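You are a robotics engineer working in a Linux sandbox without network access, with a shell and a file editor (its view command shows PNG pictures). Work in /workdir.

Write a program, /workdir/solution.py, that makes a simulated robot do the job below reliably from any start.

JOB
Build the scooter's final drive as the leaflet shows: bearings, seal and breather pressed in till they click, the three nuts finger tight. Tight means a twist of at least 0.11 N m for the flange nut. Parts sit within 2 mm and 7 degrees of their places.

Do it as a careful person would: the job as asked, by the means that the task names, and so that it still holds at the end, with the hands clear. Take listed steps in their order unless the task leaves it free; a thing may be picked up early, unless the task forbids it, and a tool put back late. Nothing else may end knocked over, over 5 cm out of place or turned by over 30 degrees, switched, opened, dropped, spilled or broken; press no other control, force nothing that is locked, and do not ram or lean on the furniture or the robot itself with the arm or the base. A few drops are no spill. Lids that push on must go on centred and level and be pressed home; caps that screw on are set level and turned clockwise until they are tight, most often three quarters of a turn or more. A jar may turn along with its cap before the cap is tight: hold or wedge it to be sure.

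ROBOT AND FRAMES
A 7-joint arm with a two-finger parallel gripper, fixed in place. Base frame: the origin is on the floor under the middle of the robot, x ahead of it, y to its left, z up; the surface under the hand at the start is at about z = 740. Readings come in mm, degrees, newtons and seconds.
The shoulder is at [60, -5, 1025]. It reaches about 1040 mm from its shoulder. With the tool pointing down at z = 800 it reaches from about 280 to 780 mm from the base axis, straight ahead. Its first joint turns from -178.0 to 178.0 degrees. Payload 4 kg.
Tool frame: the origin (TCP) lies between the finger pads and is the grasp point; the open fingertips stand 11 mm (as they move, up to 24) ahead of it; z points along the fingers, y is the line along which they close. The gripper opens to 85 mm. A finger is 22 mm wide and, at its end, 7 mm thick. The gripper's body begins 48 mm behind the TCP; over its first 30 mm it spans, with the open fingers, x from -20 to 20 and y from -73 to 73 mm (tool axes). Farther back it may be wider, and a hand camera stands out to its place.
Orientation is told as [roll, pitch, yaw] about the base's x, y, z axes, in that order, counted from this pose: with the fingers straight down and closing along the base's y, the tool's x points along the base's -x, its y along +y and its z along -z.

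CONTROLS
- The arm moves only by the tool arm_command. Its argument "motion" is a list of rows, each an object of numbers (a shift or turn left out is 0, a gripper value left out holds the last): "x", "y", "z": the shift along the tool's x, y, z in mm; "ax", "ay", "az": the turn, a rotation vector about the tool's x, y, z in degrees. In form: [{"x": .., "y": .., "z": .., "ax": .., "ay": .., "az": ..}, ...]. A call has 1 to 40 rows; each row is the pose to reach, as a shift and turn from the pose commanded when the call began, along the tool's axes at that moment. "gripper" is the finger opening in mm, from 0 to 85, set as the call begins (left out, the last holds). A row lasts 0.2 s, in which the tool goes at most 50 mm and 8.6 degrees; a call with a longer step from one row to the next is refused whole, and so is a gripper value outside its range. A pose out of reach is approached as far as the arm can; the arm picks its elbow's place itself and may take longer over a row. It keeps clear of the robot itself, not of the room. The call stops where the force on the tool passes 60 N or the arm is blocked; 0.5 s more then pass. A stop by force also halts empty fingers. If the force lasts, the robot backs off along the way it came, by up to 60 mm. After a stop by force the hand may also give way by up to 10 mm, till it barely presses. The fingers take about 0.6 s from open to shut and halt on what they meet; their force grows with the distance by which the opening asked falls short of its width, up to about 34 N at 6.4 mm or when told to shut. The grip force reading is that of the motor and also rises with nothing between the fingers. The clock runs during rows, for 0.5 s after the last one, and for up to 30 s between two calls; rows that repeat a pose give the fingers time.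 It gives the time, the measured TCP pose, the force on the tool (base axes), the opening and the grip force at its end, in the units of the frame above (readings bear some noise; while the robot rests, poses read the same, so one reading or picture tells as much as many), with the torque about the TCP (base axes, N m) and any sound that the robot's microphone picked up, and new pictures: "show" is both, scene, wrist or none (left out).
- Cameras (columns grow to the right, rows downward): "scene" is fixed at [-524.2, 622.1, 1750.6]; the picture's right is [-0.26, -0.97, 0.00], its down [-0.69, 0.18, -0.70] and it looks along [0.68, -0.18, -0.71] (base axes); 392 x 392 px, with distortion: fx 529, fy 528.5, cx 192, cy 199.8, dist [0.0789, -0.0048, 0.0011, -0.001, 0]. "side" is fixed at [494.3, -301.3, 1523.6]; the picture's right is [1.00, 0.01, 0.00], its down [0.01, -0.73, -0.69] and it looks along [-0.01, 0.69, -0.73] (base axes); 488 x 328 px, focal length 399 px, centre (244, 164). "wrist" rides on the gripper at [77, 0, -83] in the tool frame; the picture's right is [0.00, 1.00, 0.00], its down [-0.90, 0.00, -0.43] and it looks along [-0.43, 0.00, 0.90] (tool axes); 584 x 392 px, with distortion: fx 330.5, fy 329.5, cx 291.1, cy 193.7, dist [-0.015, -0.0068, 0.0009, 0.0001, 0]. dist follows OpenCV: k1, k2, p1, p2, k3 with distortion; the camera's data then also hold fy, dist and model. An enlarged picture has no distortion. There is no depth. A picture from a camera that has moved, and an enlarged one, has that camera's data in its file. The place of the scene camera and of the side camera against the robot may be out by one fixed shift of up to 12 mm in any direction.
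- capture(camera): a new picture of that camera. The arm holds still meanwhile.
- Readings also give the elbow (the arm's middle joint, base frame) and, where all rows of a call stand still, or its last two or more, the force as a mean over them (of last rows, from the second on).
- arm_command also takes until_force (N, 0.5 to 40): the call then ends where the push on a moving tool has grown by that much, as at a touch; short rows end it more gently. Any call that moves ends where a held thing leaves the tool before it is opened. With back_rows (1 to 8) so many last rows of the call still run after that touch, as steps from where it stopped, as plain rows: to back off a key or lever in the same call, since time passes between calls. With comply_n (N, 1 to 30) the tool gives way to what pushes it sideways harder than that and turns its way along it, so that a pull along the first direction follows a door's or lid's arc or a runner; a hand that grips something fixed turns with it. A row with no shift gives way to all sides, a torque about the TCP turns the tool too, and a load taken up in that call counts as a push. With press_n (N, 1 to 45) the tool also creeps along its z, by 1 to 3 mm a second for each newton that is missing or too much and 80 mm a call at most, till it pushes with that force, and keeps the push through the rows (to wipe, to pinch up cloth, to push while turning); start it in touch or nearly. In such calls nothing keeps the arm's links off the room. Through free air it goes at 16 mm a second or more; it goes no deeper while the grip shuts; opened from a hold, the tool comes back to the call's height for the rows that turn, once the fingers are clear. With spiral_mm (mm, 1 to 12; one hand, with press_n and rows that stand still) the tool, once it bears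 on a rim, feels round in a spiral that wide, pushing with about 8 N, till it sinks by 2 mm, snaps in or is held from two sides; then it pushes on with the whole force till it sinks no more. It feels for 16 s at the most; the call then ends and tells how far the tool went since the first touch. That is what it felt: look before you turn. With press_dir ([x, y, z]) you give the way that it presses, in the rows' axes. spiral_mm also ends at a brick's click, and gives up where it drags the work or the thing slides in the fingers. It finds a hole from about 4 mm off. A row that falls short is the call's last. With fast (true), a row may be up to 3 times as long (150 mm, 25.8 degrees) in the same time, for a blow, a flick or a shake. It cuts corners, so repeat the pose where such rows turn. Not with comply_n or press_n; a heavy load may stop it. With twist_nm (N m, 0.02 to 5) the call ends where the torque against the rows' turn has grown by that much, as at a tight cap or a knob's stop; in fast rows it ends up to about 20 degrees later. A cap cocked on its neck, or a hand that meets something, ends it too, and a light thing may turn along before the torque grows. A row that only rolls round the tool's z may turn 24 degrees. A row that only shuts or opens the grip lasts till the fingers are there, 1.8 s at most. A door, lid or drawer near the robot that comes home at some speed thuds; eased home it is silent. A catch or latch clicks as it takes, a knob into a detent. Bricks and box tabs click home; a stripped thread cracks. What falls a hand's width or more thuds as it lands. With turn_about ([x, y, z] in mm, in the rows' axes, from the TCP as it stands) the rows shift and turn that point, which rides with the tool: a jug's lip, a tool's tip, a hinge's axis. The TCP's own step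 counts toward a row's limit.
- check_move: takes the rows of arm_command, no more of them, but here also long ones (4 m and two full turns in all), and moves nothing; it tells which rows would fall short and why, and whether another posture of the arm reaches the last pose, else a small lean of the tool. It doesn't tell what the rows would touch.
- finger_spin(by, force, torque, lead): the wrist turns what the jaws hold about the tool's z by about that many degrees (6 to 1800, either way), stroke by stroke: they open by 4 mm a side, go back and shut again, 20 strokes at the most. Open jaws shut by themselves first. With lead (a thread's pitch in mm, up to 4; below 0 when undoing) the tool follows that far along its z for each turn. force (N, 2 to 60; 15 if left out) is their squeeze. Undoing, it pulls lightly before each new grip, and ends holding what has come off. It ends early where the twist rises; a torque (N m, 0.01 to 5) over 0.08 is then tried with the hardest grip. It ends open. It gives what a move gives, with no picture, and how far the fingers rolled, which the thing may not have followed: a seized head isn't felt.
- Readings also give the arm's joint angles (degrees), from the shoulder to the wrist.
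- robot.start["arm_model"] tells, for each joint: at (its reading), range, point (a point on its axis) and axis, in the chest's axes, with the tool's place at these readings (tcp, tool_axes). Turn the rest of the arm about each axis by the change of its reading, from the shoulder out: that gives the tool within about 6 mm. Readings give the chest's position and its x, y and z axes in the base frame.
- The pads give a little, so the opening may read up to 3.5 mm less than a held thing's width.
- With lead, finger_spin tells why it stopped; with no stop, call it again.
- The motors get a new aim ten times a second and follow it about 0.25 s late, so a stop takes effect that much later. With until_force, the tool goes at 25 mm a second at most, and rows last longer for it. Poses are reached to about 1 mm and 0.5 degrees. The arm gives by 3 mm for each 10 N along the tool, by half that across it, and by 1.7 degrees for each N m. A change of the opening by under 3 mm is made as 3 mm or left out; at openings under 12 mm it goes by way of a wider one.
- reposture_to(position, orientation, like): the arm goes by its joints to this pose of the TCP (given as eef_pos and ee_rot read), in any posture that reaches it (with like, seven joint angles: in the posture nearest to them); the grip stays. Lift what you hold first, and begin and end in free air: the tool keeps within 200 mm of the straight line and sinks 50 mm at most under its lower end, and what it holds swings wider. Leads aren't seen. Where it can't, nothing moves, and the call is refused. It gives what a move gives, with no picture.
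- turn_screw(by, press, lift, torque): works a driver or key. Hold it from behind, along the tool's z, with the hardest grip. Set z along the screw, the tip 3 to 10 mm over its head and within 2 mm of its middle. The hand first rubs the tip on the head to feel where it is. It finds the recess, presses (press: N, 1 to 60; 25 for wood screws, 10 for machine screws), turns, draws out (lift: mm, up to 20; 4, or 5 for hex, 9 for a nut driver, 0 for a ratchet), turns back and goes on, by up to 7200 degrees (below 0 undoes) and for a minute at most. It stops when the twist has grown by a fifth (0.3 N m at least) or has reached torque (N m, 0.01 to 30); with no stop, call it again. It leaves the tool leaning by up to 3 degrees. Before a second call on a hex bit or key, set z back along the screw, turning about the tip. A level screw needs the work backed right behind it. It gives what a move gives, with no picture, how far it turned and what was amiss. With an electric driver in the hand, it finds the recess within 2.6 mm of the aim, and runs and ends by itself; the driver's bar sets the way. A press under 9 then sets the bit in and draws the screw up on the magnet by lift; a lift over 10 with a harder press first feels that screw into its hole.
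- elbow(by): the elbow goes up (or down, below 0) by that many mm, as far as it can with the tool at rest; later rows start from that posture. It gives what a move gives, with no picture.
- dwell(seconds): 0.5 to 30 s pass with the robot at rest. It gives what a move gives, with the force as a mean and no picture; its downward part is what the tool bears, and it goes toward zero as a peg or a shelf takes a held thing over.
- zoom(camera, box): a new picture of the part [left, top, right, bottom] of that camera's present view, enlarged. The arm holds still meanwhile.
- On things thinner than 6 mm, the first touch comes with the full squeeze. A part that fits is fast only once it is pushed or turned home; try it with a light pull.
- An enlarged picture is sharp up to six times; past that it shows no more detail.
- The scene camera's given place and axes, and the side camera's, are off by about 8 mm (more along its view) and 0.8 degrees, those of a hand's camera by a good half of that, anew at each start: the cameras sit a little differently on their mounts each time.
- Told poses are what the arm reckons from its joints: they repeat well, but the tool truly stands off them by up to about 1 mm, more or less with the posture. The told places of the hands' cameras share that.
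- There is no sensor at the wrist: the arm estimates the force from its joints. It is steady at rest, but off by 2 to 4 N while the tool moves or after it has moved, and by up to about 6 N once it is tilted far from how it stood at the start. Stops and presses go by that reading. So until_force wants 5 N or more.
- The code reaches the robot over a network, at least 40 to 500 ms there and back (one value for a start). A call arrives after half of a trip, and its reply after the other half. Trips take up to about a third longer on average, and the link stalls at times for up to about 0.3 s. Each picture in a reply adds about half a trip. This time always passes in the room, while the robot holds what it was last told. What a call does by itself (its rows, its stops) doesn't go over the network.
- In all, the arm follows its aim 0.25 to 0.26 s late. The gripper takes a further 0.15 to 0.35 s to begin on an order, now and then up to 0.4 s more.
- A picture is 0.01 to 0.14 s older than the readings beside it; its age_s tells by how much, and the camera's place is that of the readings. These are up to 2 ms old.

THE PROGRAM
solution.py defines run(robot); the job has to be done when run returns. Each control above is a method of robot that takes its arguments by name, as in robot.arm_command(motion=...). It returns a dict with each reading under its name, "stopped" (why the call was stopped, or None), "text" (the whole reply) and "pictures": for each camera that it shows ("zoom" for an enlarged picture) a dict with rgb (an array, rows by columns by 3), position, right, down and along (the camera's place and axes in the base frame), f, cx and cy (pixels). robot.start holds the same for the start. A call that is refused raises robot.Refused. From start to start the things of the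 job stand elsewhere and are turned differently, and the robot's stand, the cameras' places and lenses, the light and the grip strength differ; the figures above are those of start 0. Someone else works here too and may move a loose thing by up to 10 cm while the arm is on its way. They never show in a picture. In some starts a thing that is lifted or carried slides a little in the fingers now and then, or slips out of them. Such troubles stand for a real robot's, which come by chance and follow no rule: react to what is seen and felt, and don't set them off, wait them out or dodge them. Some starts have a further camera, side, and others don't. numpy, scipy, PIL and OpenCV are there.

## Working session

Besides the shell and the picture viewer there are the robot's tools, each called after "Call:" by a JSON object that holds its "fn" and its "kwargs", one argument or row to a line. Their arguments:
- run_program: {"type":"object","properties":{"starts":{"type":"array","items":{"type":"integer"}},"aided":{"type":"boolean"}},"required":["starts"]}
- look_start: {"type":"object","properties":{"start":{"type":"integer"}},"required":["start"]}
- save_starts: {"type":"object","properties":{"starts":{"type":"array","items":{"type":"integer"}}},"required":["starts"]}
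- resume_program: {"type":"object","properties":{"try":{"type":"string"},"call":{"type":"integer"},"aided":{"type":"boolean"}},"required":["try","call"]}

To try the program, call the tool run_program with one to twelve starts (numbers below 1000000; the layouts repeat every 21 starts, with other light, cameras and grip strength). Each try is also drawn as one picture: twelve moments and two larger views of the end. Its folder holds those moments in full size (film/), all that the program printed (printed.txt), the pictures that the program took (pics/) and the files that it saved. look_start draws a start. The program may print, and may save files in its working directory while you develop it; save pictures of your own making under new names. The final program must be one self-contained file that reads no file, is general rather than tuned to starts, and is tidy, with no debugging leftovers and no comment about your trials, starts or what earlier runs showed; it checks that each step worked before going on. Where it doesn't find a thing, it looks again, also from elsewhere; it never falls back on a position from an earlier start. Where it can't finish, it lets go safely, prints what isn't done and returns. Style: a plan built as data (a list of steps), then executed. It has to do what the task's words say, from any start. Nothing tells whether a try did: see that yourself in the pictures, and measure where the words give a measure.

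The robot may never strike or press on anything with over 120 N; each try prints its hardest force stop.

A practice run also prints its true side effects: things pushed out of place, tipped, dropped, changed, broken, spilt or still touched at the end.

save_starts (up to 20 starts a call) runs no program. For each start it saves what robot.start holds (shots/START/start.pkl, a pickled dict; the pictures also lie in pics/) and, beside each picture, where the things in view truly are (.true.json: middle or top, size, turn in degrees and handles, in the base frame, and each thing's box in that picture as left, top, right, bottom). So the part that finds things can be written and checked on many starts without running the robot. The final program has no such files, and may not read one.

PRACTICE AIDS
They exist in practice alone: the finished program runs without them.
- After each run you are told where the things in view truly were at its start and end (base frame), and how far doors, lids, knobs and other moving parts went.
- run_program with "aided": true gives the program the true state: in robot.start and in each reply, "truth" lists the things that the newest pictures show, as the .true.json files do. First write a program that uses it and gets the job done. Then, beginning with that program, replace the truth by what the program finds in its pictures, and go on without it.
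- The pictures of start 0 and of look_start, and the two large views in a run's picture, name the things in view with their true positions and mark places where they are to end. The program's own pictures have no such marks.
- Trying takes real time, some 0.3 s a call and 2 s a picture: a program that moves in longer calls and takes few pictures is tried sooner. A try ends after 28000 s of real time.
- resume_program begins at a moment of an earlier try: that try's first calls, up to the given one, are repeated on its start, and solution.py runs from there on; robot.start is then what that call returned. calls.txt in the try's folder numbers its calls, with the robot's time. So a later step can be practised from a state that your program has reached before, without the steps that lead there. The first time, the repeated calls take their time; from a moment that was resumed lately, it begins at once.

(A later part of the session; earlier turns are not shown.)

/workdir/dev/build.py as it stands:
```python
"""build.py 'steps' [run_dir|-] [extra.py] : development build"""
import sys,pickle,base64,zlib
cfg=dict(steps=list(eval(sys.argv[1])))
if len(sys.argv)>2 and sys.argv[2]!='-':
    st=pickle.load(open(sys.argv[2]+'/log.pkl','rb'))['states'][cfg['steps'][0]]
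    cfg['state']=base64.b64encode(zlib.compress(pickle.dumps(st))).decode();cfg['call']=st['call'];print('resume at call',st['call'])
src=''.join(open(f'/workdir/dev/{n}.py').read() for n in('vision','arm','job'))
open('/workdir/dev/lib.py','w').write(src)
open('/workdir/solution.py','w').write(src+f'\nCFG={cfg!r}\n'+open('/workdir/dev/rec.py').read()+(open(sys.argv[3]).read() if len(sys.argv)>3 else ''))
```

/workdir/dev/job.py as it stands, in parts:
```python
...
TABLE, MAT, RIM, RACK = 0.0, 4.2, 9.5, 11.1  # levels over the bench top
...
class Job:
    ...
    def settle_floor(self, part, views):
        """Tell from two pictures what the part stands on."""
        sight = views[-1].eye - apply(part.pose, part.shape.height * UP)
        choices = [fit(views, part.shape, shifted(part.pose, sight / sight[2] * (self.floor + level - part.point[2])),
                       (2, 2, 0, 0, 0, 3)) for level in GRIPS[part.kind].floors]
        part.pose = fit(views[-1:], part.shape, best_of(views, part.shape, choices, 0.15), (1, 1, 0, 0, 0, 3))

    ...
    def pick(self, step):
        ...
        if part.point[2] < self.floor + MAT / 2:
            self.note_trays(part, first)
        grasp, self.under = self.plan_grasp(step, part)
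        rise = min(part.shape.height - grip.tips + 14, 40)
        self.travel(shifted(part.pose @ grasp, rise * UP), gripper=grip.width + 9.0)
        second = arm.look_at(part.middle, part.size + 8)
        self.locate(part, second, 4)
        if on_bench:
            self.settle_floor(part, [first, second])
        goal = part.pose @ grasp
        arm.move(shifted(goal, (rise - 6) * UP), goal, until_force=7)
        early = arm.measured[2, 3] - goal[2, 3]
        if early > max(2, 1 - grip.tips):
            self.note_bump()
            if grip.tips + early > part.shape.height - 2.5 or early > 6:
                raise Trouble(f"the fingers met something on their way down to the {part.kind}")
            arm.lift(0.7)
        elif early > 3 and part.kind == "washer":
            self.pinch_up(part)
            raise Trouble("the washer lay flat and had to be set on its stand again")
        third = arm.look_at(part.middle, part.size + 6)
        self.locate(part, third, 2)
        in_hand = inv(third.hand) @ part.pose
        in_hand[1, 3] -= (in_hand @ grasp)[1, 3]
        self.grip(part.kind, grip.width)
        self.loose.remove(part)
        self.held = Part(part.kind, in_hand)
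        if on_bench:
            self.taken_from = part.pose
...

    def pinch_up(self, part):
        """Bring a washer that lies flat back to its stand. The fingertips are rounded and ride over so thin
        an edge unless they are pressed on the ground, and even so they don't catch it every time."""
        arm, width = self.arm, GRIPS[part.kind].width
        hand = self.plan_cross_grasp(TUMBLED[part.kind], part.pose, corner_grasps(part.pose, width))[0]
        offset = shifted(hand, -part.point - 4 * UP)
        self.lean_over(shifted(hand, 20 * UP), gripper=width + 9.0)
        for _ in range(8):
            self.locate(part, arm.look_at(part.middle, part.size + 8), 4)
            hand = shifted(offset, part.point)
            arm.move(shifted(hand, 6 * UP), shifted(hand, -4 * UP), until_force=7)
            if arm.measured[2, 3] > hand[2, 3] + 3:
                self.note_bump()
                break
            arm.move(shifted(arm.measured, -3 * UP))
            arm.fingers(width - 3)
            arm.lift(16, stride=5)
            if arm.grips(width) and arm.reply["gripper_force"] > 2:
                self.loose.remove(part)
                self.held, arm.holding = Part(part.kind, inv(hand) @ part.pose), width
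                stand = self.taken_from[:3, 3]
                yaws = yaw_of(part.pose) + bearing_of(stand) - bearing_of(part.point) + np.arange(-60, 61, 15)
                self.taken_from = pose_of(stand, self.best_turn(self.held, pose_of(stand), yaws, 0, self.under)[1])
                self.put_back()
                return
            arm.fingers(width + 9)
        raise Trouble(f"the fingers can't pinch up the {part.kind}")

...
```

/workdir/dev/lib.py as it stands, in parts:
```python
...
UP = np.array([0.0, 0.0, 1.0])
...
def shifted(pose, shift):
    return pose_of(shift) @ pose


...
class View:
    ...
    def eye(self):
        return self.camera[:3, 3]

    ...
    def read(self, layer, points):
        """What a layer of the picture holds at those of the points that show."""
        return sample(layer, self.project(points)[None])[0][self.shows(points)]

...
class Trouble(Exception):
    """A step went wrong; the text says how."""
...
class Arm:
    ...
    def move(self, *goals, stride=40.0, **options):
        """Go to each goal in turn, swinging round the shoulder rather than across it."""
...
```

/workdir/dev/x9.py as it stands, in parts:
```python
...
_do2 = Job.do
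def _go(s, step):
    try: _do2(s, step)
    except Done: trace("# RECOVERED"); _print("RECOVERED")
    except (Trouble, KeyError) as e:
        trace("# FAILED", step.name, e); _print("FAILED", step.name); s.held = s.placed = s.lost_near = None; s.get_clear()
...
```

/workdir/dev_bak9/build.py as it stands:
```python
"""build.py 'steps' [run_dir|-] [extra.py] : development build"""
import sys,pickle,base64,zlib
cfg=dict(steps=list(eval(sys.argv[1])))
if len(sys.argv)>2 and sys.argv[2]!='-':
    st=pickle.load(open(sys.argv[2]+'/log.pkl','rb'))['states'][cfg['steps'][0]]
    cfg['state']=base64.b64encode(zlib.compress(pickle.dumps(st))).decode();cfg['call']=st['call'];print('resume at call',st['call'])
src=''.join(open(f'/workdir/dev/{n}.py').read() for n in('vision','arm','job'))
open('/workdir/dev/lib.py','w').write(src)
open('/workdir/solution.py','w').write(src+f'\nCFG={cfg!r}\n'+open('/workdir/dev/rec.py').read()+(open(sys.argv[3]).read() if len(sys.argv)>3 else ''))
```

```bash
cd /workdir && python3 - <<'EOF'
s=open('dev/job.py').read()
s=s.replace('''        elif early > 3 and part.kind == "washer":
            self.pinch_up(part)
            raise Trouble("the washer lay flat and had to be set on its stand again")
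''','')
s=s.replace('''            self.settle_floor(part, [first, second])
''','''            self.settle_floor(part, [first, second])
        if part.kind == "washer" and self.off_its_stand(part):
            self.pinch_up(part)
            raise Trouble("the washer had to be set on its stand again")
''')
s=s.replace('''    def pinch_up(self, part):''','''    def off_its_stand(self, part):
        """Whether the part was taken from a raised place and now lies elsewhere."""
        stand = self.taken_from[:3, 3]
        return stand[2] > self.floor + (MAT + RACK) / 2 and norm(part.point - stand) > 6

    def pinch_up(self, part):''')
s=s.replace("arm.move(shifted(hand, 6 * UP), shifted(hand, -4 * UP), until_force=7)","arm.move(shifted(hand, 5 * UP), shifted(hand, -5 * UP), until_force=7)")
open('dev/job.py','w').write(s)
x=open('dev/x9.py').read()
x=x.replace("def _go(s, step):\n","def _go(s, step):\n    s.taken_from = np.eye(4)\n")
open('dev/x9.py','w').write(x)
EOF
python3 dev/build.py "[9]" - dev/x9.py && python3 dev/lint.py dev/lib.py; grep -h -A14 "=== step 9 washer" runs/030*/trace.txt | grep -E "fit washer \[[0-9]+, [0-9]+\]" | awk '{print $7, $NF}' | paste - - - | head -12
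```

```text
undefined set()
unused ['run']
Lathed {'radius', 'solids'}
Plate {'solids', 'radius', 'height'}
long lines [] lines 2073
751.92] 0.99	745.02] 0.76	740.82] 0.55
751.61] 0.99	744.71] 0.87	740.51] 0.58
752.19] 0.99	745.29] 0.82	741.09] 0.57
752.22] 0.99	745.32] 0.80	741.12] 0.57
751.78] 0.99	744.88] 0.86	740.68] 0.58
-424.11 0.98	-421.01 0.71	-420.53 0.56
752.37] 0.99	745.47] 0.83	741.27] 0.62
752.42] 0.99	745.52] 0.79	741.32] 0.57
752.31] 0.99	745.41] 0.78	741.21] 0.54
-374.59 0.99	-371.34 0.75	-370.61 0.59
```

Call:
{"fn": "run_program", "kwargs": {
  "starts": [0,2,5,7,10,13,16,19],
  "aided": true
}}

```text
start 0: the program ran to its end; ended at 857 s after 554 calls; force stops 0; side effects: none; picture: runs/038_start0/film.png
truly, at the start (base frame, mm): gear case on its stand middle [498.0, 455.0, 783.0], turned -42.0 degrees; dark countershaft middle [605.0, 301.0, 770.0], turned -45.0 degrees; long output shaft middle [654.0, 251.0, 785.0], turned -45.0 degrees; golden input shaft middle [668.0, 210.0, 769.0], turned -150.0 degrees; large final gear middle [542.0, 219.0, 754.0], turned -45.0 degrees; smaller counter gear middle [587.0, 100.0, 752.0], turned 132.0 degrees; bronze collar middle [801.0, 238.0, 748.0], turned -134.0 degrees; countershaft washer middle [753.0, 152.0, 752.0], turned -45.0 degrees; case dowel middle [705.0, 104.0, 755.0], turned -45.0 degrees; case dowel middle [663.0, 62.0, 755.0], turned -45.0 degrees; green case gasket middle [177.0, 551.0, 752.0], turned -52.0 degrees; gear case cover middle [293.0, 641.0, 774.0], turned -52.0 degrees; ball bearing middle [653.0, 349.0, 749.0], turned -45.0 degrees; ball bearing middle [681.0, 301.0, 749.0], turned 168.0 degrees; ball bearing middle [752.0, 250.0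, 749.0], turned -45.0 degrees; flange nut middle [239.0, 772.0, 750.0], turned -52.0 degrees
truly, at the end (base frame, mm): gear case on its stand middle [498.0, 455.0, 783.0], turned -42.0 degrees; dark countershaft middle [606.0, 302.0, 770.0], turned -45.0 degrees; long output shaft middle [657.0, 253.0, 785.0], turned -45.0 degrees; golden input shaft middle [671.0, 212.0, 769.0], turned -149.0 degrees; large final gear middle [544.0, 220.0, 754.0], turned -45.0 degrees; smaller counter gear middle [589.0, 100.0, 752.0], turned 132.0 degrees; bronze collar middle [802.0, 240.0, 748.0], turned -133.0 degrees; countershaft washer middle [721.0, 163.0, 745.0], turned -61.0 degrees; case dowel middle [708.0, 106.0, 755.0], turned -45.0 degrees; case dowel middle [666.0, 64.0, 755.0], turned -44.0 degrees; green case gasket middle [177.0, 551.0, 752.0], turned -52.0 degrees; gear case cover middle [293.0, 641.0, 774.0], turned -52.0 degrees; ball bearing middle [654.0, 350.0, 749.0], turned -45.0 degrees; ball bearing middle [682.0, 302.0, 749.0], turned 168.0 degrees; ball bearing middle [753.0, 251.0, 749.0], turned -45.0 degrees; flange nut middle [239.0, 772.0, 750.0], turned -52.0 degrees
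9 dropped
Mishap with the washer: dropped.
9 the fingers can't pinch up the washer
Mishap with the washer: the fingers can't pinch up the washer.
9 the fingers can't pinch up the washer
Mishap with the washer: the fingers can't pinch up the washer.
9 the fingers can't pinch up the washer
Mishap with the washer: the fingers can't pinch up the washer.
9 the fingers can't pinch up the washer
Mishap with the washer: the fingers can't pinch up the washer.
9 the fingers can't pinch up the washer
Mishap with the washer: the fingers can't pinch up the washer.
9 the fingers can't pinch up the washer
Mishap with the washer: the fingers can't pinch up the washer.
9 the fingers can't pinch up the washer
Mishap with the washer: the fingers can't pinch up the washer.
9 the fingers can't pinch up the washer
Mishap with the washer: the fingers can't pinch up the washer.
9 the fingers can't pinch up the washer
Mishap with the washer: the fingers can't pinch up the washer.
9 the washer had to be set on its stand again
Mishap with the washer: the washer had to be set on its stand again.
9 dropped
Mishap with the washer: dropped.
FAILED washer

start 2: the program ran to its end; ended at 532 s after 244 calls; force stops 0; side effects: none; picture: runs/038_start2/film.png
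truly, at the start (base frame, mm): gear case on its stand middle [390.0, 436.0, 783.0], turned 120.0 degrees; dark countershaft middle [486.0, 253.0, 770.0], turned -50.0 degrees; long output shaft middle [531.0, 199.0, 785.0], turned -50.0 degrees; golden input shaft middle [575.0, 145.0, 770.0], turned -50.0 degrees; large final gear middle [416.0, 178.0, 754.0], turned -50.0 degrees; smaller counter gear middle [485.0, 120.0, 752.0], turned -1.0 degrees; bronze collar middle [581.0, 375.0, 744.0], turned -21.0 degrees; countershaft washer middle [620.0, 91.0, 752.0], turned -50.0 degrees; case dowel middle [567.0, 48.0, 755.0], turned -50.0 degrees; case dowel middle [521.0, 10.0, 755.0], turned -50.0 degrees; green case gasket middle [94.0, 509.0, 752.0], turned -43.0 degrees; gear case cover middle [194.0, 617.0, 774.0], turned -43.0 degrees; ball bearing middle [538.0, 296.0, 749.0], turned -50.0 degrees; ball bearing middle [591.0, 226.0, 749.0], turned 125.0 degrees; ball bearing middle [628.0, 189.0, 749.0], turned -50.0 degrees; flange nut middle [120.0, 737.0, 750.0], turned -43.0 degrees
truly, at the end (base frame, mm): gear case on its stand middle [390.0, 436.0, 783.0], turned 120.0 degrees; dark countershaft middle [486.0, 253.0, 770.0], turned -50.0 degrees; long output shaft middle [531.0, 199.0, 785.0], turned -50.0 degrees; golden input shaft middle [575.0, 145.0, 770.0], turned -50.0 degrees; large final gear middle [416.0, 178.0, 754.0], turned -50.0 degrees; smaller counter gear middle [485.0, 120.0, 752.0], turned -1.0 degrees; bronze collar middle [581.0, 375.0, 744.0], turned -21.0 degrees; countershaft washer middle [617.0, 94.0, 752.0], turned -73.0 degrees; case dowel middle [568.0, 48.0, 755.0], turned -50.0 degrees; case dowel middle [521.0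, 10.0, 755.0], turned -50.0 degrees; green case gasket middle [94.0, 509.0, 752.0], turned -43.0 degrees; gear case cover middle [194.0, 617.0, 774.0], turned -43.0 degrees; ball bearing middle [538.0, 296.0, 749.0], turned -50.0 degrees; ball bearing middle [591.0, 226.0, 749.0], turned 125.0 degrees; ball bearing middle [628.0, 189.0, 749.0], turned -50.0 degrees; flange nut middle [120.0, 737.0, 750.0], turned -43.0 degrees
9 dropped
Mishap with the washer: dropped.
9 the washer had to be set on its stand again
Mishap with the washer: the washer had to be set on its stand again.
9 dropped
Mishap with the washer: dropped.
9 the washer had to be set on its stand again
Mishap with the washer: the washer had to be set on its stand again.
9 dropped
Mishap with the washer: dropped.
9 the part slipped out of the fingers
Mishap with the washer: the part slipped out of the fingers.
RECOVERED

start 5: the program ran to its end; ended at 1113 s after 409 calls; force stops 0; side effects: none; picture: runs/038_start5/film.png
truly, at the start (base frame, mm): gear case on its stand middle [525.0, 287.0, 783.0], turned 42.0 degrees; dark countershaft middle [605.0, 159.0, 770.0], turned -45.0 degrees; long output shaft middle [654.0, 110.0, 785.0], turned -45.0 degrees; golden input shaft middle [704.0, 60.0, 770.0], turned -45.0 degrees; large final gear middle [542.0, 78.0, 754.0], turned -45.0 degrees; smaller counter gear middle [663.0, 0.0, 752.0], turned 47.0 degrees; bronze collar middle [827.0, 124.0, 744.0], turned 39.0 degrees; countershaft washer middle [753.0, 11.0, 752.0], turned -45.0 degrees; case dowel middle [705.0, -37.0, 755.0], turned -45.0 degrees; case dowel middle [663.0, -80.0, 755.0], turned -45.0 degrees; green case gasket middle [198.0, 423.0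, 752.0], turned -38.0 degrees; gear case cover middle [308.0, 528.0, 774.0], turned 147.0 degrees; ball bearing middle [793.0, 224.0, 745.0], turned -49.0 degrees; ball bearing middle [677.0, 170.0, 749.0], turned -126.0 degrees; ball bearing middle [752.0, 108.0, 749.0], turned -45.0 degrees; flange nut middle [204.0, 653.0, 750.0], turned -38.0 degrees
truly, at the end (base frame, mm): gear case on its stand middle [525.0, 287.0, 783.0], turned 42.0 degrees; dark countershaft middle [603.0, 159.0, 770.0], turned -45.0 degrees; long output shaft middle [653.0, 109.0, 785.0], turned -45.0 degrees; golden input shaft middle [703.0, 60.0, 770.0], turned -45.0 degrees; large final gear middle [541.0, 77.0, 754.0], turned -45.0 degrees; smaller counter gear middle [663.0, 0.0, 752.0], turned 47.0 degrees; bronze collar middle [827.0, 124.0, 744.0], turned 39.0 degrees; countershaft washer middle [632.0, 339.0, 741.0], turned -173.0 degrees; case dowel middle [705.0, -37.0, 755.0], turned -45.0 degrees; case dowel middle [663.0, -80.0, 755.0], turned -45.0 degrees; green case gasket middle [198.0, 423.0, 752.0], turned -38.0 degrees; gear case cover middle [308.0, 528.0, 774.0], turned 147.0 degrees; ball bearing middle [793.0, 224.0, 745.0], turned -49.0 degrees; ball bearing middle [677.0, 170.0, 749.0], turned -126.0 degrees; ball bearing middle [751.0, 108.0, 749.0], turned -45.0 degrees; flange nut middle [204.0, 653.0, 750.0], turned -38.0 degrees
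9 dropped
Mishap with the washer: dropped.
9 the washer had to be set on its stand again
Mishap with the washer: the washer had to be set on its stand again.
9 dropped
Mishap with the washer: dropped.
9 the washer is no longer where it was
Mishap with the washer: the washer is no longer where it was.
9 the washer is no longer where it was
Mishap with the washer: the washer is no longer where it was.
9 the fingers missed the washer
Mishap with the washer: the fingers missed the washer.
9 dropped
Mishap with the washer: dropped.
9 the fingers can't pinch up the washer
Mishap with the washer: the fingers can't pinch up the washer.
9 the fingers can't pinch up the washer
Mishap with the washer: the fingers can't pinch up the washer.
9 the fingers can't pinch up the washer
Mishap with the washer: the fingers can't pinch up the washer.
9 the fingers can't pinch up the washer
Mishap with the washer: the fingers can't pinch up the washer.
FAILED washer

start 7: the program ran to its end; ended at 785 s after 425 calls; force stops 0; side effects: none; picture: runs/038_start7/film.png
truly, at the start (base frame, mm): gear case on its stand middle [623.0, -35.0, 783.0], turned 104.0 degrees; dark countershaft middle [590.0, -215.0, 770.0], turned -90.0 degrees; long output shaft middle [590.0, -285.0, 785.0], turned -90.0 degrees; golden input shaft middle [590.0, -355.0, 770.0], turned -90.0 degrees; large final gear middle [488.0, -228.0, 754.0], turned -90.0 degrees; smaller counter gear middle [488.0, -332.0, 752.0], turned -90.0 degrees; bronze collar middle [728.0, -199.0, 744.0], turned -73.0 degrees; countershaft washer middle [590.0, -425.0, 752.0], turned -90.0 degrees; case dowel middle [522.0, -425.0, 755.0], turned -90.0 degrees; case dowel middle [462.0, -425.0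, 755.0], turned -90.0 degrees; green case gasket middle [462.0, 275.0, 752.0], turned -90.0 degrees; gear case cover middle [609.0, 275.0, 774.0], turned -90.0 degrees; ball bearing middle [724.0, -368.0, 745.0], turned -70.0 degrees; ball bearing middle [658.0, -285.0, 749.0], turned -90.0 degrees; ball bearing middle [643.0, -377.0, 749.0], turned -47.0 degrees; flange nut middle [647.0, 410.0, 750.0], turned -90.0 degrees
truly, at the end (base frame, mm): gear case on its stand middle [623.0, -35.0, 783.0], turned 104.0 degrees; dark countershaft middle [591.0, -214.0, 770.0], turned -90.0 degrees; long output shaft middle [590.0, -284.0, 785.0], turned -90.0 degrees; golden input shaft middle [591.0, -354.0, 770.0], turned -90.0 degrees; large final gear middle [489.0, -227.0, 754.0], turned -90.0 degrees; smaller counter gear middle [489.0, -331.0, 752.0], turned -90.0 degrees; bronze collar middle [728.0, -199.0, 744.0], turned -73.0 degrees; countershaft washer middle [668.0, -186.0, 745.0], turned -83.0 degrees; case dowel middle [523.0, -424.0, 755.0], turned -90.0 degrees; case dowel middle [463.0, -424.0, 755.0], turned -90.0 degrees; green case gasket middle [462.0, 275.0, 752.0], turned -90.0 degrees; gear case cover middle [609.0, 275.0, 774.0], turned -90.0 degrees; ball bearing middle [724.0, -368.0, 745.0], turned -70.0 degrees; ball bearing middle [659.0, -284.0, 749.0], turned -90.0 degrees; ball bearing middle [644.0, -376.0, 749.0], turned -47.0 degrees; flange nut middle [647.0, 410.0, 750.0], turned -90.0 degrees
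9 dropped
Mishap with the washer: dropped.
9 the fingers missed the washer
Mishap with the washer: the fingers missed the washer.
9 the fingers can't pinch up the washer
Mishap with the washer: the fingers can't pinch up the washer.
9 the fingers can't pinch up the washer
Mishap with the washer: the fingers can't pinch up the washer.
9 the fingers can't pinch up the washer
Mishap with the washer: the fingers can't pinch up the washer.
9 the fingers can't pinch up the washer
Mishap with the washer: the fingers can't pinch up the washer.
9 the fingers can't pinch up the washer
Mishap with the washer: the fingers can't pinch up the washer.
9 the fingers can't pinch up the washer
Mishap with the washer: the fingers can't pinch up the washer.
9 the fingers can't pinch up the washer
Mishap with the washer: the fingers can't pinch up the washer.
9 the fingers can't pinch up the washer
Mishap with the washer: the fingers can't pinch up the washer.
9 the fingers can't pinch up the washer
Mishap with the washer: the fingers can't pinch up the washer.
9 the fingers can't pinch up the washer
Mishap with the washer: the fingers can't pinch up the washer.
FAILED washer

start 10: the program ran to its end; ended at 1110 s after 359 calls; force stops 0; side effects: none; picture: runs/038_start10/film.png
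truly, at the start (base frame, mm): gear case on its stand middle [389.0, 407.0, 783.0], turned -38.0 degrees; dark countershaft middle [499.0, 265.0, 770.0], turned -45.0 degrees; long output shaft middle [548.0, 216.0, 785.0], turned -45.0 degrees; golden input shaft middle [416.0, 101.0, 769.0], turned -100.0 degrees; large final gear middle [436.0, 184.0, 754.0], turned -45.0 degrees; smaller counter gear middle [503.0, 78.0, 752.0], turned -101.0 degrees; bronze collar middle [738.0, 278.0, 744.0], turned 61.0 degrees; countershaft washer middle [647.0, 117.0, 752.0], turned -45.0 degrees; case dowel middle [599.0, 69.0, 755.0], turned -45.0 degrees; case dowel middle [556.0, 26.0, 755.0], turned -45.0 degrees; green case gasket middle [75.0, 503.0, 752.0], turned -44.0 degrees; gear case cover middle [177.0, 608.0, 774.0], turned -44.0 degrees; ball bearing middle [699.0, 333.0, 745.0], turned -50.0 degrees; ball bearing middle [568.0, 162.0, 749.0], turned 119.0 degrees; ball bearing middle [646.0, 214.0, 749.0], turned -45.0 degrees; flange nut middle [106.0, 730.0, 750.0], turned -44.0 degrees
truly, at the end (base frame, mm): gear case on its stand middle [389.0, 407.0, 783.0], turned -38.0 degrees; dark countershaft middle [499.0, 265.0, 770.0], turned -45.0 degrees; long output shaft middle [548.0, 216.0, 785.0], turned -45.0 degrees; golden input shaft middle [417.0, 101.0, 769.0], turned -99.0 degrees; large final gear middle [436.0, 184.0, 754.0], turned -45.0 degrees; smaller counter gear middle [503.0, 79.0, 752.0], turned -101.0 degrees; bronze collar middle [738.0, 278.0, 744.0], turned 61.0 degrees; countershaft washer middle [535.0, 352.0, 749.0], turned 130.0 degrees; case dowel middle [599.0, 69.0, 755.0], turned -46.0 degrees; case dowel middle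 [556.0, 26.0, 755.0], turned -46.0 degrees; green case gasket middle [75.0, 503.0, 752.0], turned -44.0 degrees; gear case cover middle [177.0, 608.0, 774.0], turned -44.0 degrees; ball bearing middle [699.0, 333.0, 745.0], turned -50.0 degrees; ball bearing middle [568.0, 162.0, 749.0], turned 119.0 degrees; ball bearing middle [646.0, 214.0, 749.0], turned -45.0 degrees; flange nut middle [106.0, 730.0, 750.0], turned -44.0 degrees
9 dropped
Mishap with the washer: dropped.
9 the fingers missed the washer
Mishap with the washer: the fingers missed the washer.
9 dropped
Mishap with the washer: dropped.
9 dropped
Mishap with the washer: dropped.
9 the part slipped out of the fingers
Mishap with the washer: the part slipped out of the fingers.
9 the part slipped out of the fingers
Mishap with the washer: the part slipped out of the fingers.
9 the part slipped out of the fingers
Mishap with the washer: the part slipped out of the fingers.
9 the part slipped out of the fingers
Mishap with the washer: the part slipped out of the fingers.
9 the part slipped out of the fingers
Mishap with the washer: the part slipped out of the fingers.
9 the fingers missed the washer
Mishap with the washer: the fingers missed the washer.
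FAILED washer

start 13: the program ran to its end; ended at 969 s after 456 calls; force stops 0; side effects: none; picture: runs/038_start13/film.png
truly, at the start (base frame, mm): gear case on its stand middle [461.0, 414.0, 783.0], turned -54.0 degrees; dark countershaft middle [563.0, 256.0, 770.0], turned -44.0 degrees; long output shaft middle [614.0, 207.0, 785.0], turned -44.0 degrees; golden input shaft middle [664.0, 158.0, 770.0], turned -44.0 degrees; large final gear middle [502.0, 173.0, 754.0], turned -44.0 degrees; smaller counter gear middle [564.0, 41.0, 752.0], turned -2.0 degrees; bronze collar middle [833.0, 305.0, 744.0], turned 41.0 degrees; countershaft washer middle [714.0, 110.0, 752.0], turned -44.0 degrees; case dowel middle [667.0, 61.0, 755.0], turned -44.0 degrees; case dowel middle [626.0, 18.0, 755.0], turned -44.0 degrees; green case gasket middle [144.0, 532.0, 752.0], turned -43.0 degrees; gear case cover middle [244.0, 640.0, 774.0], turned -43.0 degrees; ball bearing middle [611.0, 332.0, 749.0], turned 6.0 degrees; ball bearing middle [661.0, 256.0, 749.0], turned -44.0 degrees; ball bearing middle [711.0, 207.0, 749.0], turned -44.0 degrees; flange nut middle [133.0, 720.0, 750.0], turned -43.0 degrees
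truly, at the end (base frame, mm): gear case on its stand middle [461.0, 414.0, 783.0], turned -54.0 degrees; dark countershaft middle [566.0, 255.0, 770.0], turned -44.0 degrees; long output shaft middle [616.0, 206.0, 785.0], turned -49.0 degrees; golden input shaft middle [666.0, 157.0, 770.0], turned -44.0 degrees; large final gear middle [503.0, 173.0, 754.0], turned -44.0 degrees; smaller counter gear middle [564.0, 41.0, 752.0], turned -2.0 degrees; bronze collar middle [833.0, 305.0, 744.0], turned 41.0 degrees; countershaft washer middle [717.0, 112.0, 752.0], turned -65.0 degrees; case dowel middle [668.0, 60.0, 755.0], turned -44.0 degrees; case dowel middle [626.0, 17.0, 755.0], turned -44.0 degrees; green case gasket middle [144.0, 532.0, 752.0], turned -43.0 degrees; gear case cover middle [244.0, 640.0, 774.0], turned -43.0 degrees; ball bearing middle [612.0, 332.0, 749.0], turned 6.0 degrees; ball bearing middle [662.0, 255.0, 749.0], turned -44.0 degrees; ball bearing middle [712.0, 207.0, 749.0], turned -44.0 degrees; flange nut middle [133.0, 720.0, 750.0], turned -43.0 degrees
9 dropped
Mishap with the washer: dropped.
9 the fingers missed the washer
Mishap with the washer: the fingers missed the washer.
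9 the fingers can't pinch up the washer
Mishap with the washer: the fingers can't pinch up the washer.
9 the fingers can't pinch up the washer
Mishap with the washer: the fingers can't pinch up the washer.
9 the fingers can't pinch up the washer
Mishap with the washer: the fingers can't pinch up the washer.
9 the fingers can't pinch up the washer
Mishap with the washer: the fingers can't pinch up the washer.
9 the washer had to be set on its stand again
Mishap with the washer: the washer had to be set on its stand again.
9 dropped
Mishap with the washer: dropped.
9 the washer had to be set on its stand again
Mishap with the washer: the washer had to be set on its stand again.
9 dropped
Mishap with the washer: dropped.
9 the washer had to be set on its stand again
Mishap with the washer: the washer had to be set on its stand again.
RECOVERED

start 16: the program ran to its end; ended at 788 s after 342 calls; force stops 0; side effects: none; picture: runs/038_start16/film.png
truly, at the start (base frame, mm): gear case on its stand middle [464.0, 427.0, 783.0], turned -48.0 degrees; dark countershaft middle [569.0, 265.0, 770.0], turned -45.0 degrees; long output shaft middle [619.0, 216.0, 785.0], turned -45.0 degrees; golden input shaft middle [579.0, 23.0, 769.0], turned -122.0 degrees; large final gear middle [506.0, 184.0, 754.0], turned -45.0 degrees; smaller counter gear middle [622.0, 96.0, 752.0], turned 43.0 degrees; bronze collar middle [750.0, 301.0, 744.0], turned 81.0 degrees; countershaft washer middle [718.0, 117.0, 752.0], turned -45.0 degrees; case dowel middle [670.0, 69.0, 755.0], turned -45.0 degrees; green case gasket middle [153.0, 528.0, 752.0], turned -41.0 degrees; gear case cover middle [248.0, 639.0, 774.0], turned -41.0 degrees; ball bearing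 middle [617.0, 313.0, 749.0], turned -45.0 degrees; ball bearing middle [532.0, 78.0, 749.0], turned -112.0 degrees; ball bearing middle [716.0, 214.0, 749.0], turned -45.0 degrees; flange nut middle [170.0, 757.0, 750.0], turned -41.0 degrees; flange nut middle [134.0, 715.0, 750.0], turned -41.0 degrees
truly, at the end (base frame, mm): gear case on its stand middle [464.0, 427.0, 783.0], turned -48.0 degrees; dark countershaft middle [568.0, 265.0, 770.0], turned -44.0 degrees; long output shaft middle [617.0, 216.0, 785.0], turned -45.0 degrees; golden input shaft middle [579.0, 23.0, 769.0], turned -121.0 degrees; large final gear middle [505.0, 183.0, 754.0], turned -45.0 degrees; smaller counter gear middle [621.0, 96.0, 752.0], turned 44.0 degrees; bronze collar middle [750.0, 301.0, 744.0], turned 81.0 degrees; countershaft washer middle [678.0, 275.0, 745.0], turned -49.0 degrees; case dowel middle [669.0, 69.0, 755.0], turned -45.0 degrees; case dowel middle [627.0, 26.0, 755.0], turned -46.0 degrees; green case gasket middle [153.0, 528.0, 752.0], turned -41.0 degrees; gear case cover middle [248.0, 639.0, 774.0], turned -41.0 degrees; ball bearing middle [613.0, 312.0, 749.0], turned -44.0 degrees; ball bearing middle [531.0, 77.0, 749.0], turned -111.0 degrees; ball bearing middle [713.0, 214.0, 749.0], turned -44.0 degrees; flange nut middle [170.0, 757.0, 750.0], turned -41.0 degrees
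9 dropped
Mishap with the washer: dropped.
9 the part slipped out of the fingers
Mishap with the washer: the part slipped out of the fingers.
9 dropped
Mishap with the washer: dropped.
9 dropped
Mishap with the washer: dropped.
9 the fingers can't pinch up the washer
Mishap with the washer: the fingers can't pinch up the washer.
9 the part slipped out of the fingers
Mishap with the washer: the part slipped out of the fingers.
9 the fingers can't pinch up the washer
Mishap with the washer: the fingers can't pinch up the washer.
9 the fingers can't pinch up the washer
Mishap with the washer: the fingers can't pinch up the washer.
9 the fingers can't pinch up the washer
Mishap with the washer: the fingers can't pinch up the washer.
9 the fingers can't pinch up the washer
Mishap with the washer: the fingers can't pinch up the washer.
FAILED washer

start 19: the program ran to its end; ended at 613 s after 356 calls; force stops 0; side effects: none; picture: runs/038_start19/film.png
truly, at the start (base frame, mm): gear case on its stand middle [373.0, 425.0, 783.0], turned 31.0 degrees; dark countershaft middle [479.0, 256.0, 770.0], turned -42.0 degrees; long output shaft middle [531.0, 209.0, 785.0], turned -42.0 degrees; golden input shaft middle [582.0, 162.0, 770.0], turned -42.0 degrees; large final gear middle [420.0, 172.0, 754.0], turned -42.0 degrees; smaller counter gear middle [497.0, 102.0, 752.0], turned -42.0 degrees; bronze collar middle [741.0, 294.0, 744.0], turned 5.0 degrees; countershaft washer middle [634.0, 114.0, 752.0], turned -42.0 degrees; case dowel middle [588.0, 64.0, 755.0], turned -42.0 degrees; case dowel middle [548.0, 20.0, 755.0], turned -42.0 degrees; green case gasket middle [72.0, 499.0, 752.0], turned -41.0 degrees; gear case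 cover middle [200.0, 586.0, 774.0], turned 139.0 degrees; ball bearing middle [524.0, 306.0, 749.0], turned -42.0 degrees; ball bearing middle [576.0, 259.0, 749.0], turned -42.0 degrees; ball bearing middle [628.0, 212.0, 749.0], turned -42.0 degrees; flange nut middle [89.0, 728.0, 750.0], turned -41.0 degrees
truly, at the end (base frame, mm): gear case on its stand middle [373.0, 425.0, 783.0], turned 31.0 degrees; dark countershaft middle [477.0, 254.0, 770.0], turned -42.0 degrees; long output shaft middle [529.0, 207.0, 785.0], turned -42.0 degrees; golden input shaft middle [581.0, 160.0, 770.0], turned -42.0 degrees; large final gear middle [419.0, 171.0, 754.0], turned -42.0 degrees; smaller counter gear middle [496.0, 101.0, 752.0], turned -42.0 degrees; bronze collar middle [741.0, 294.0, 744.0], turned 5.0 degrees; countershaft washer middle [510.0, 375.0, 746.0], turned -33.0 degrees; case dowel middle [587.0, 63.0, 755.0], turned -47.0 degrees; case dowel middle [547.0, 19.0, 755.0], turned -54.0 degrees; green case gasket middle [72.0, 499.0, 752.0], turned -41.0 degrees; gear case cover middle [200.0, 586.0, 774.0], turned 139.0 degrees; ball bearing middle [524.0, 306.0, 749.0], turned -42.0 degrees; ball bearing middle [576.0, 259.0, 749.0], turned -42.0 degrees; ball bearing middle [628.0, 212.0, 749.0], turned -42.0 degrees; flange nut middle [89.0, 728.0, 750.0], turned -41.0 degrees
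9 dropped
Mishap with the washer: dropped.
9 the washer had to be set on its stand again
Mishap with the washer: the washer had to be set on its stand again.
9 dropped
Mishap with the washer: dropped.
9 the fingers can't pinch up the washer
Mishap with the washer: the fingers can't pinch up the washer.
9 the fingers can't pinch up the washer
Mishap with the washer: the fingers can't pinch up the washer.
9 the fingers can't pinch up the washer
Mishap with the washer: the fingers can't pinch up the washer.
9 the fingers can't pinch up the washer
Mishap with the washer: the fingers can't pinch up the washer.
9 the fingers can't pinch up the washer
Mishap with the washer: the fingers can't pinch up the washer.
9 the fingers can't pinch up the washer
Mishap with the washer: the fingers can't pinch up the washer.
9 the fingers can't pinch up the washer
Mishap with the washer: the fingers can't pinch up the washer.
9 the washer had to be set on its stand again
Mishap with the washer: the washer had to be set on its stand again.
9 dropped
Mishap with the washer: dropped.
FAILED washer
```

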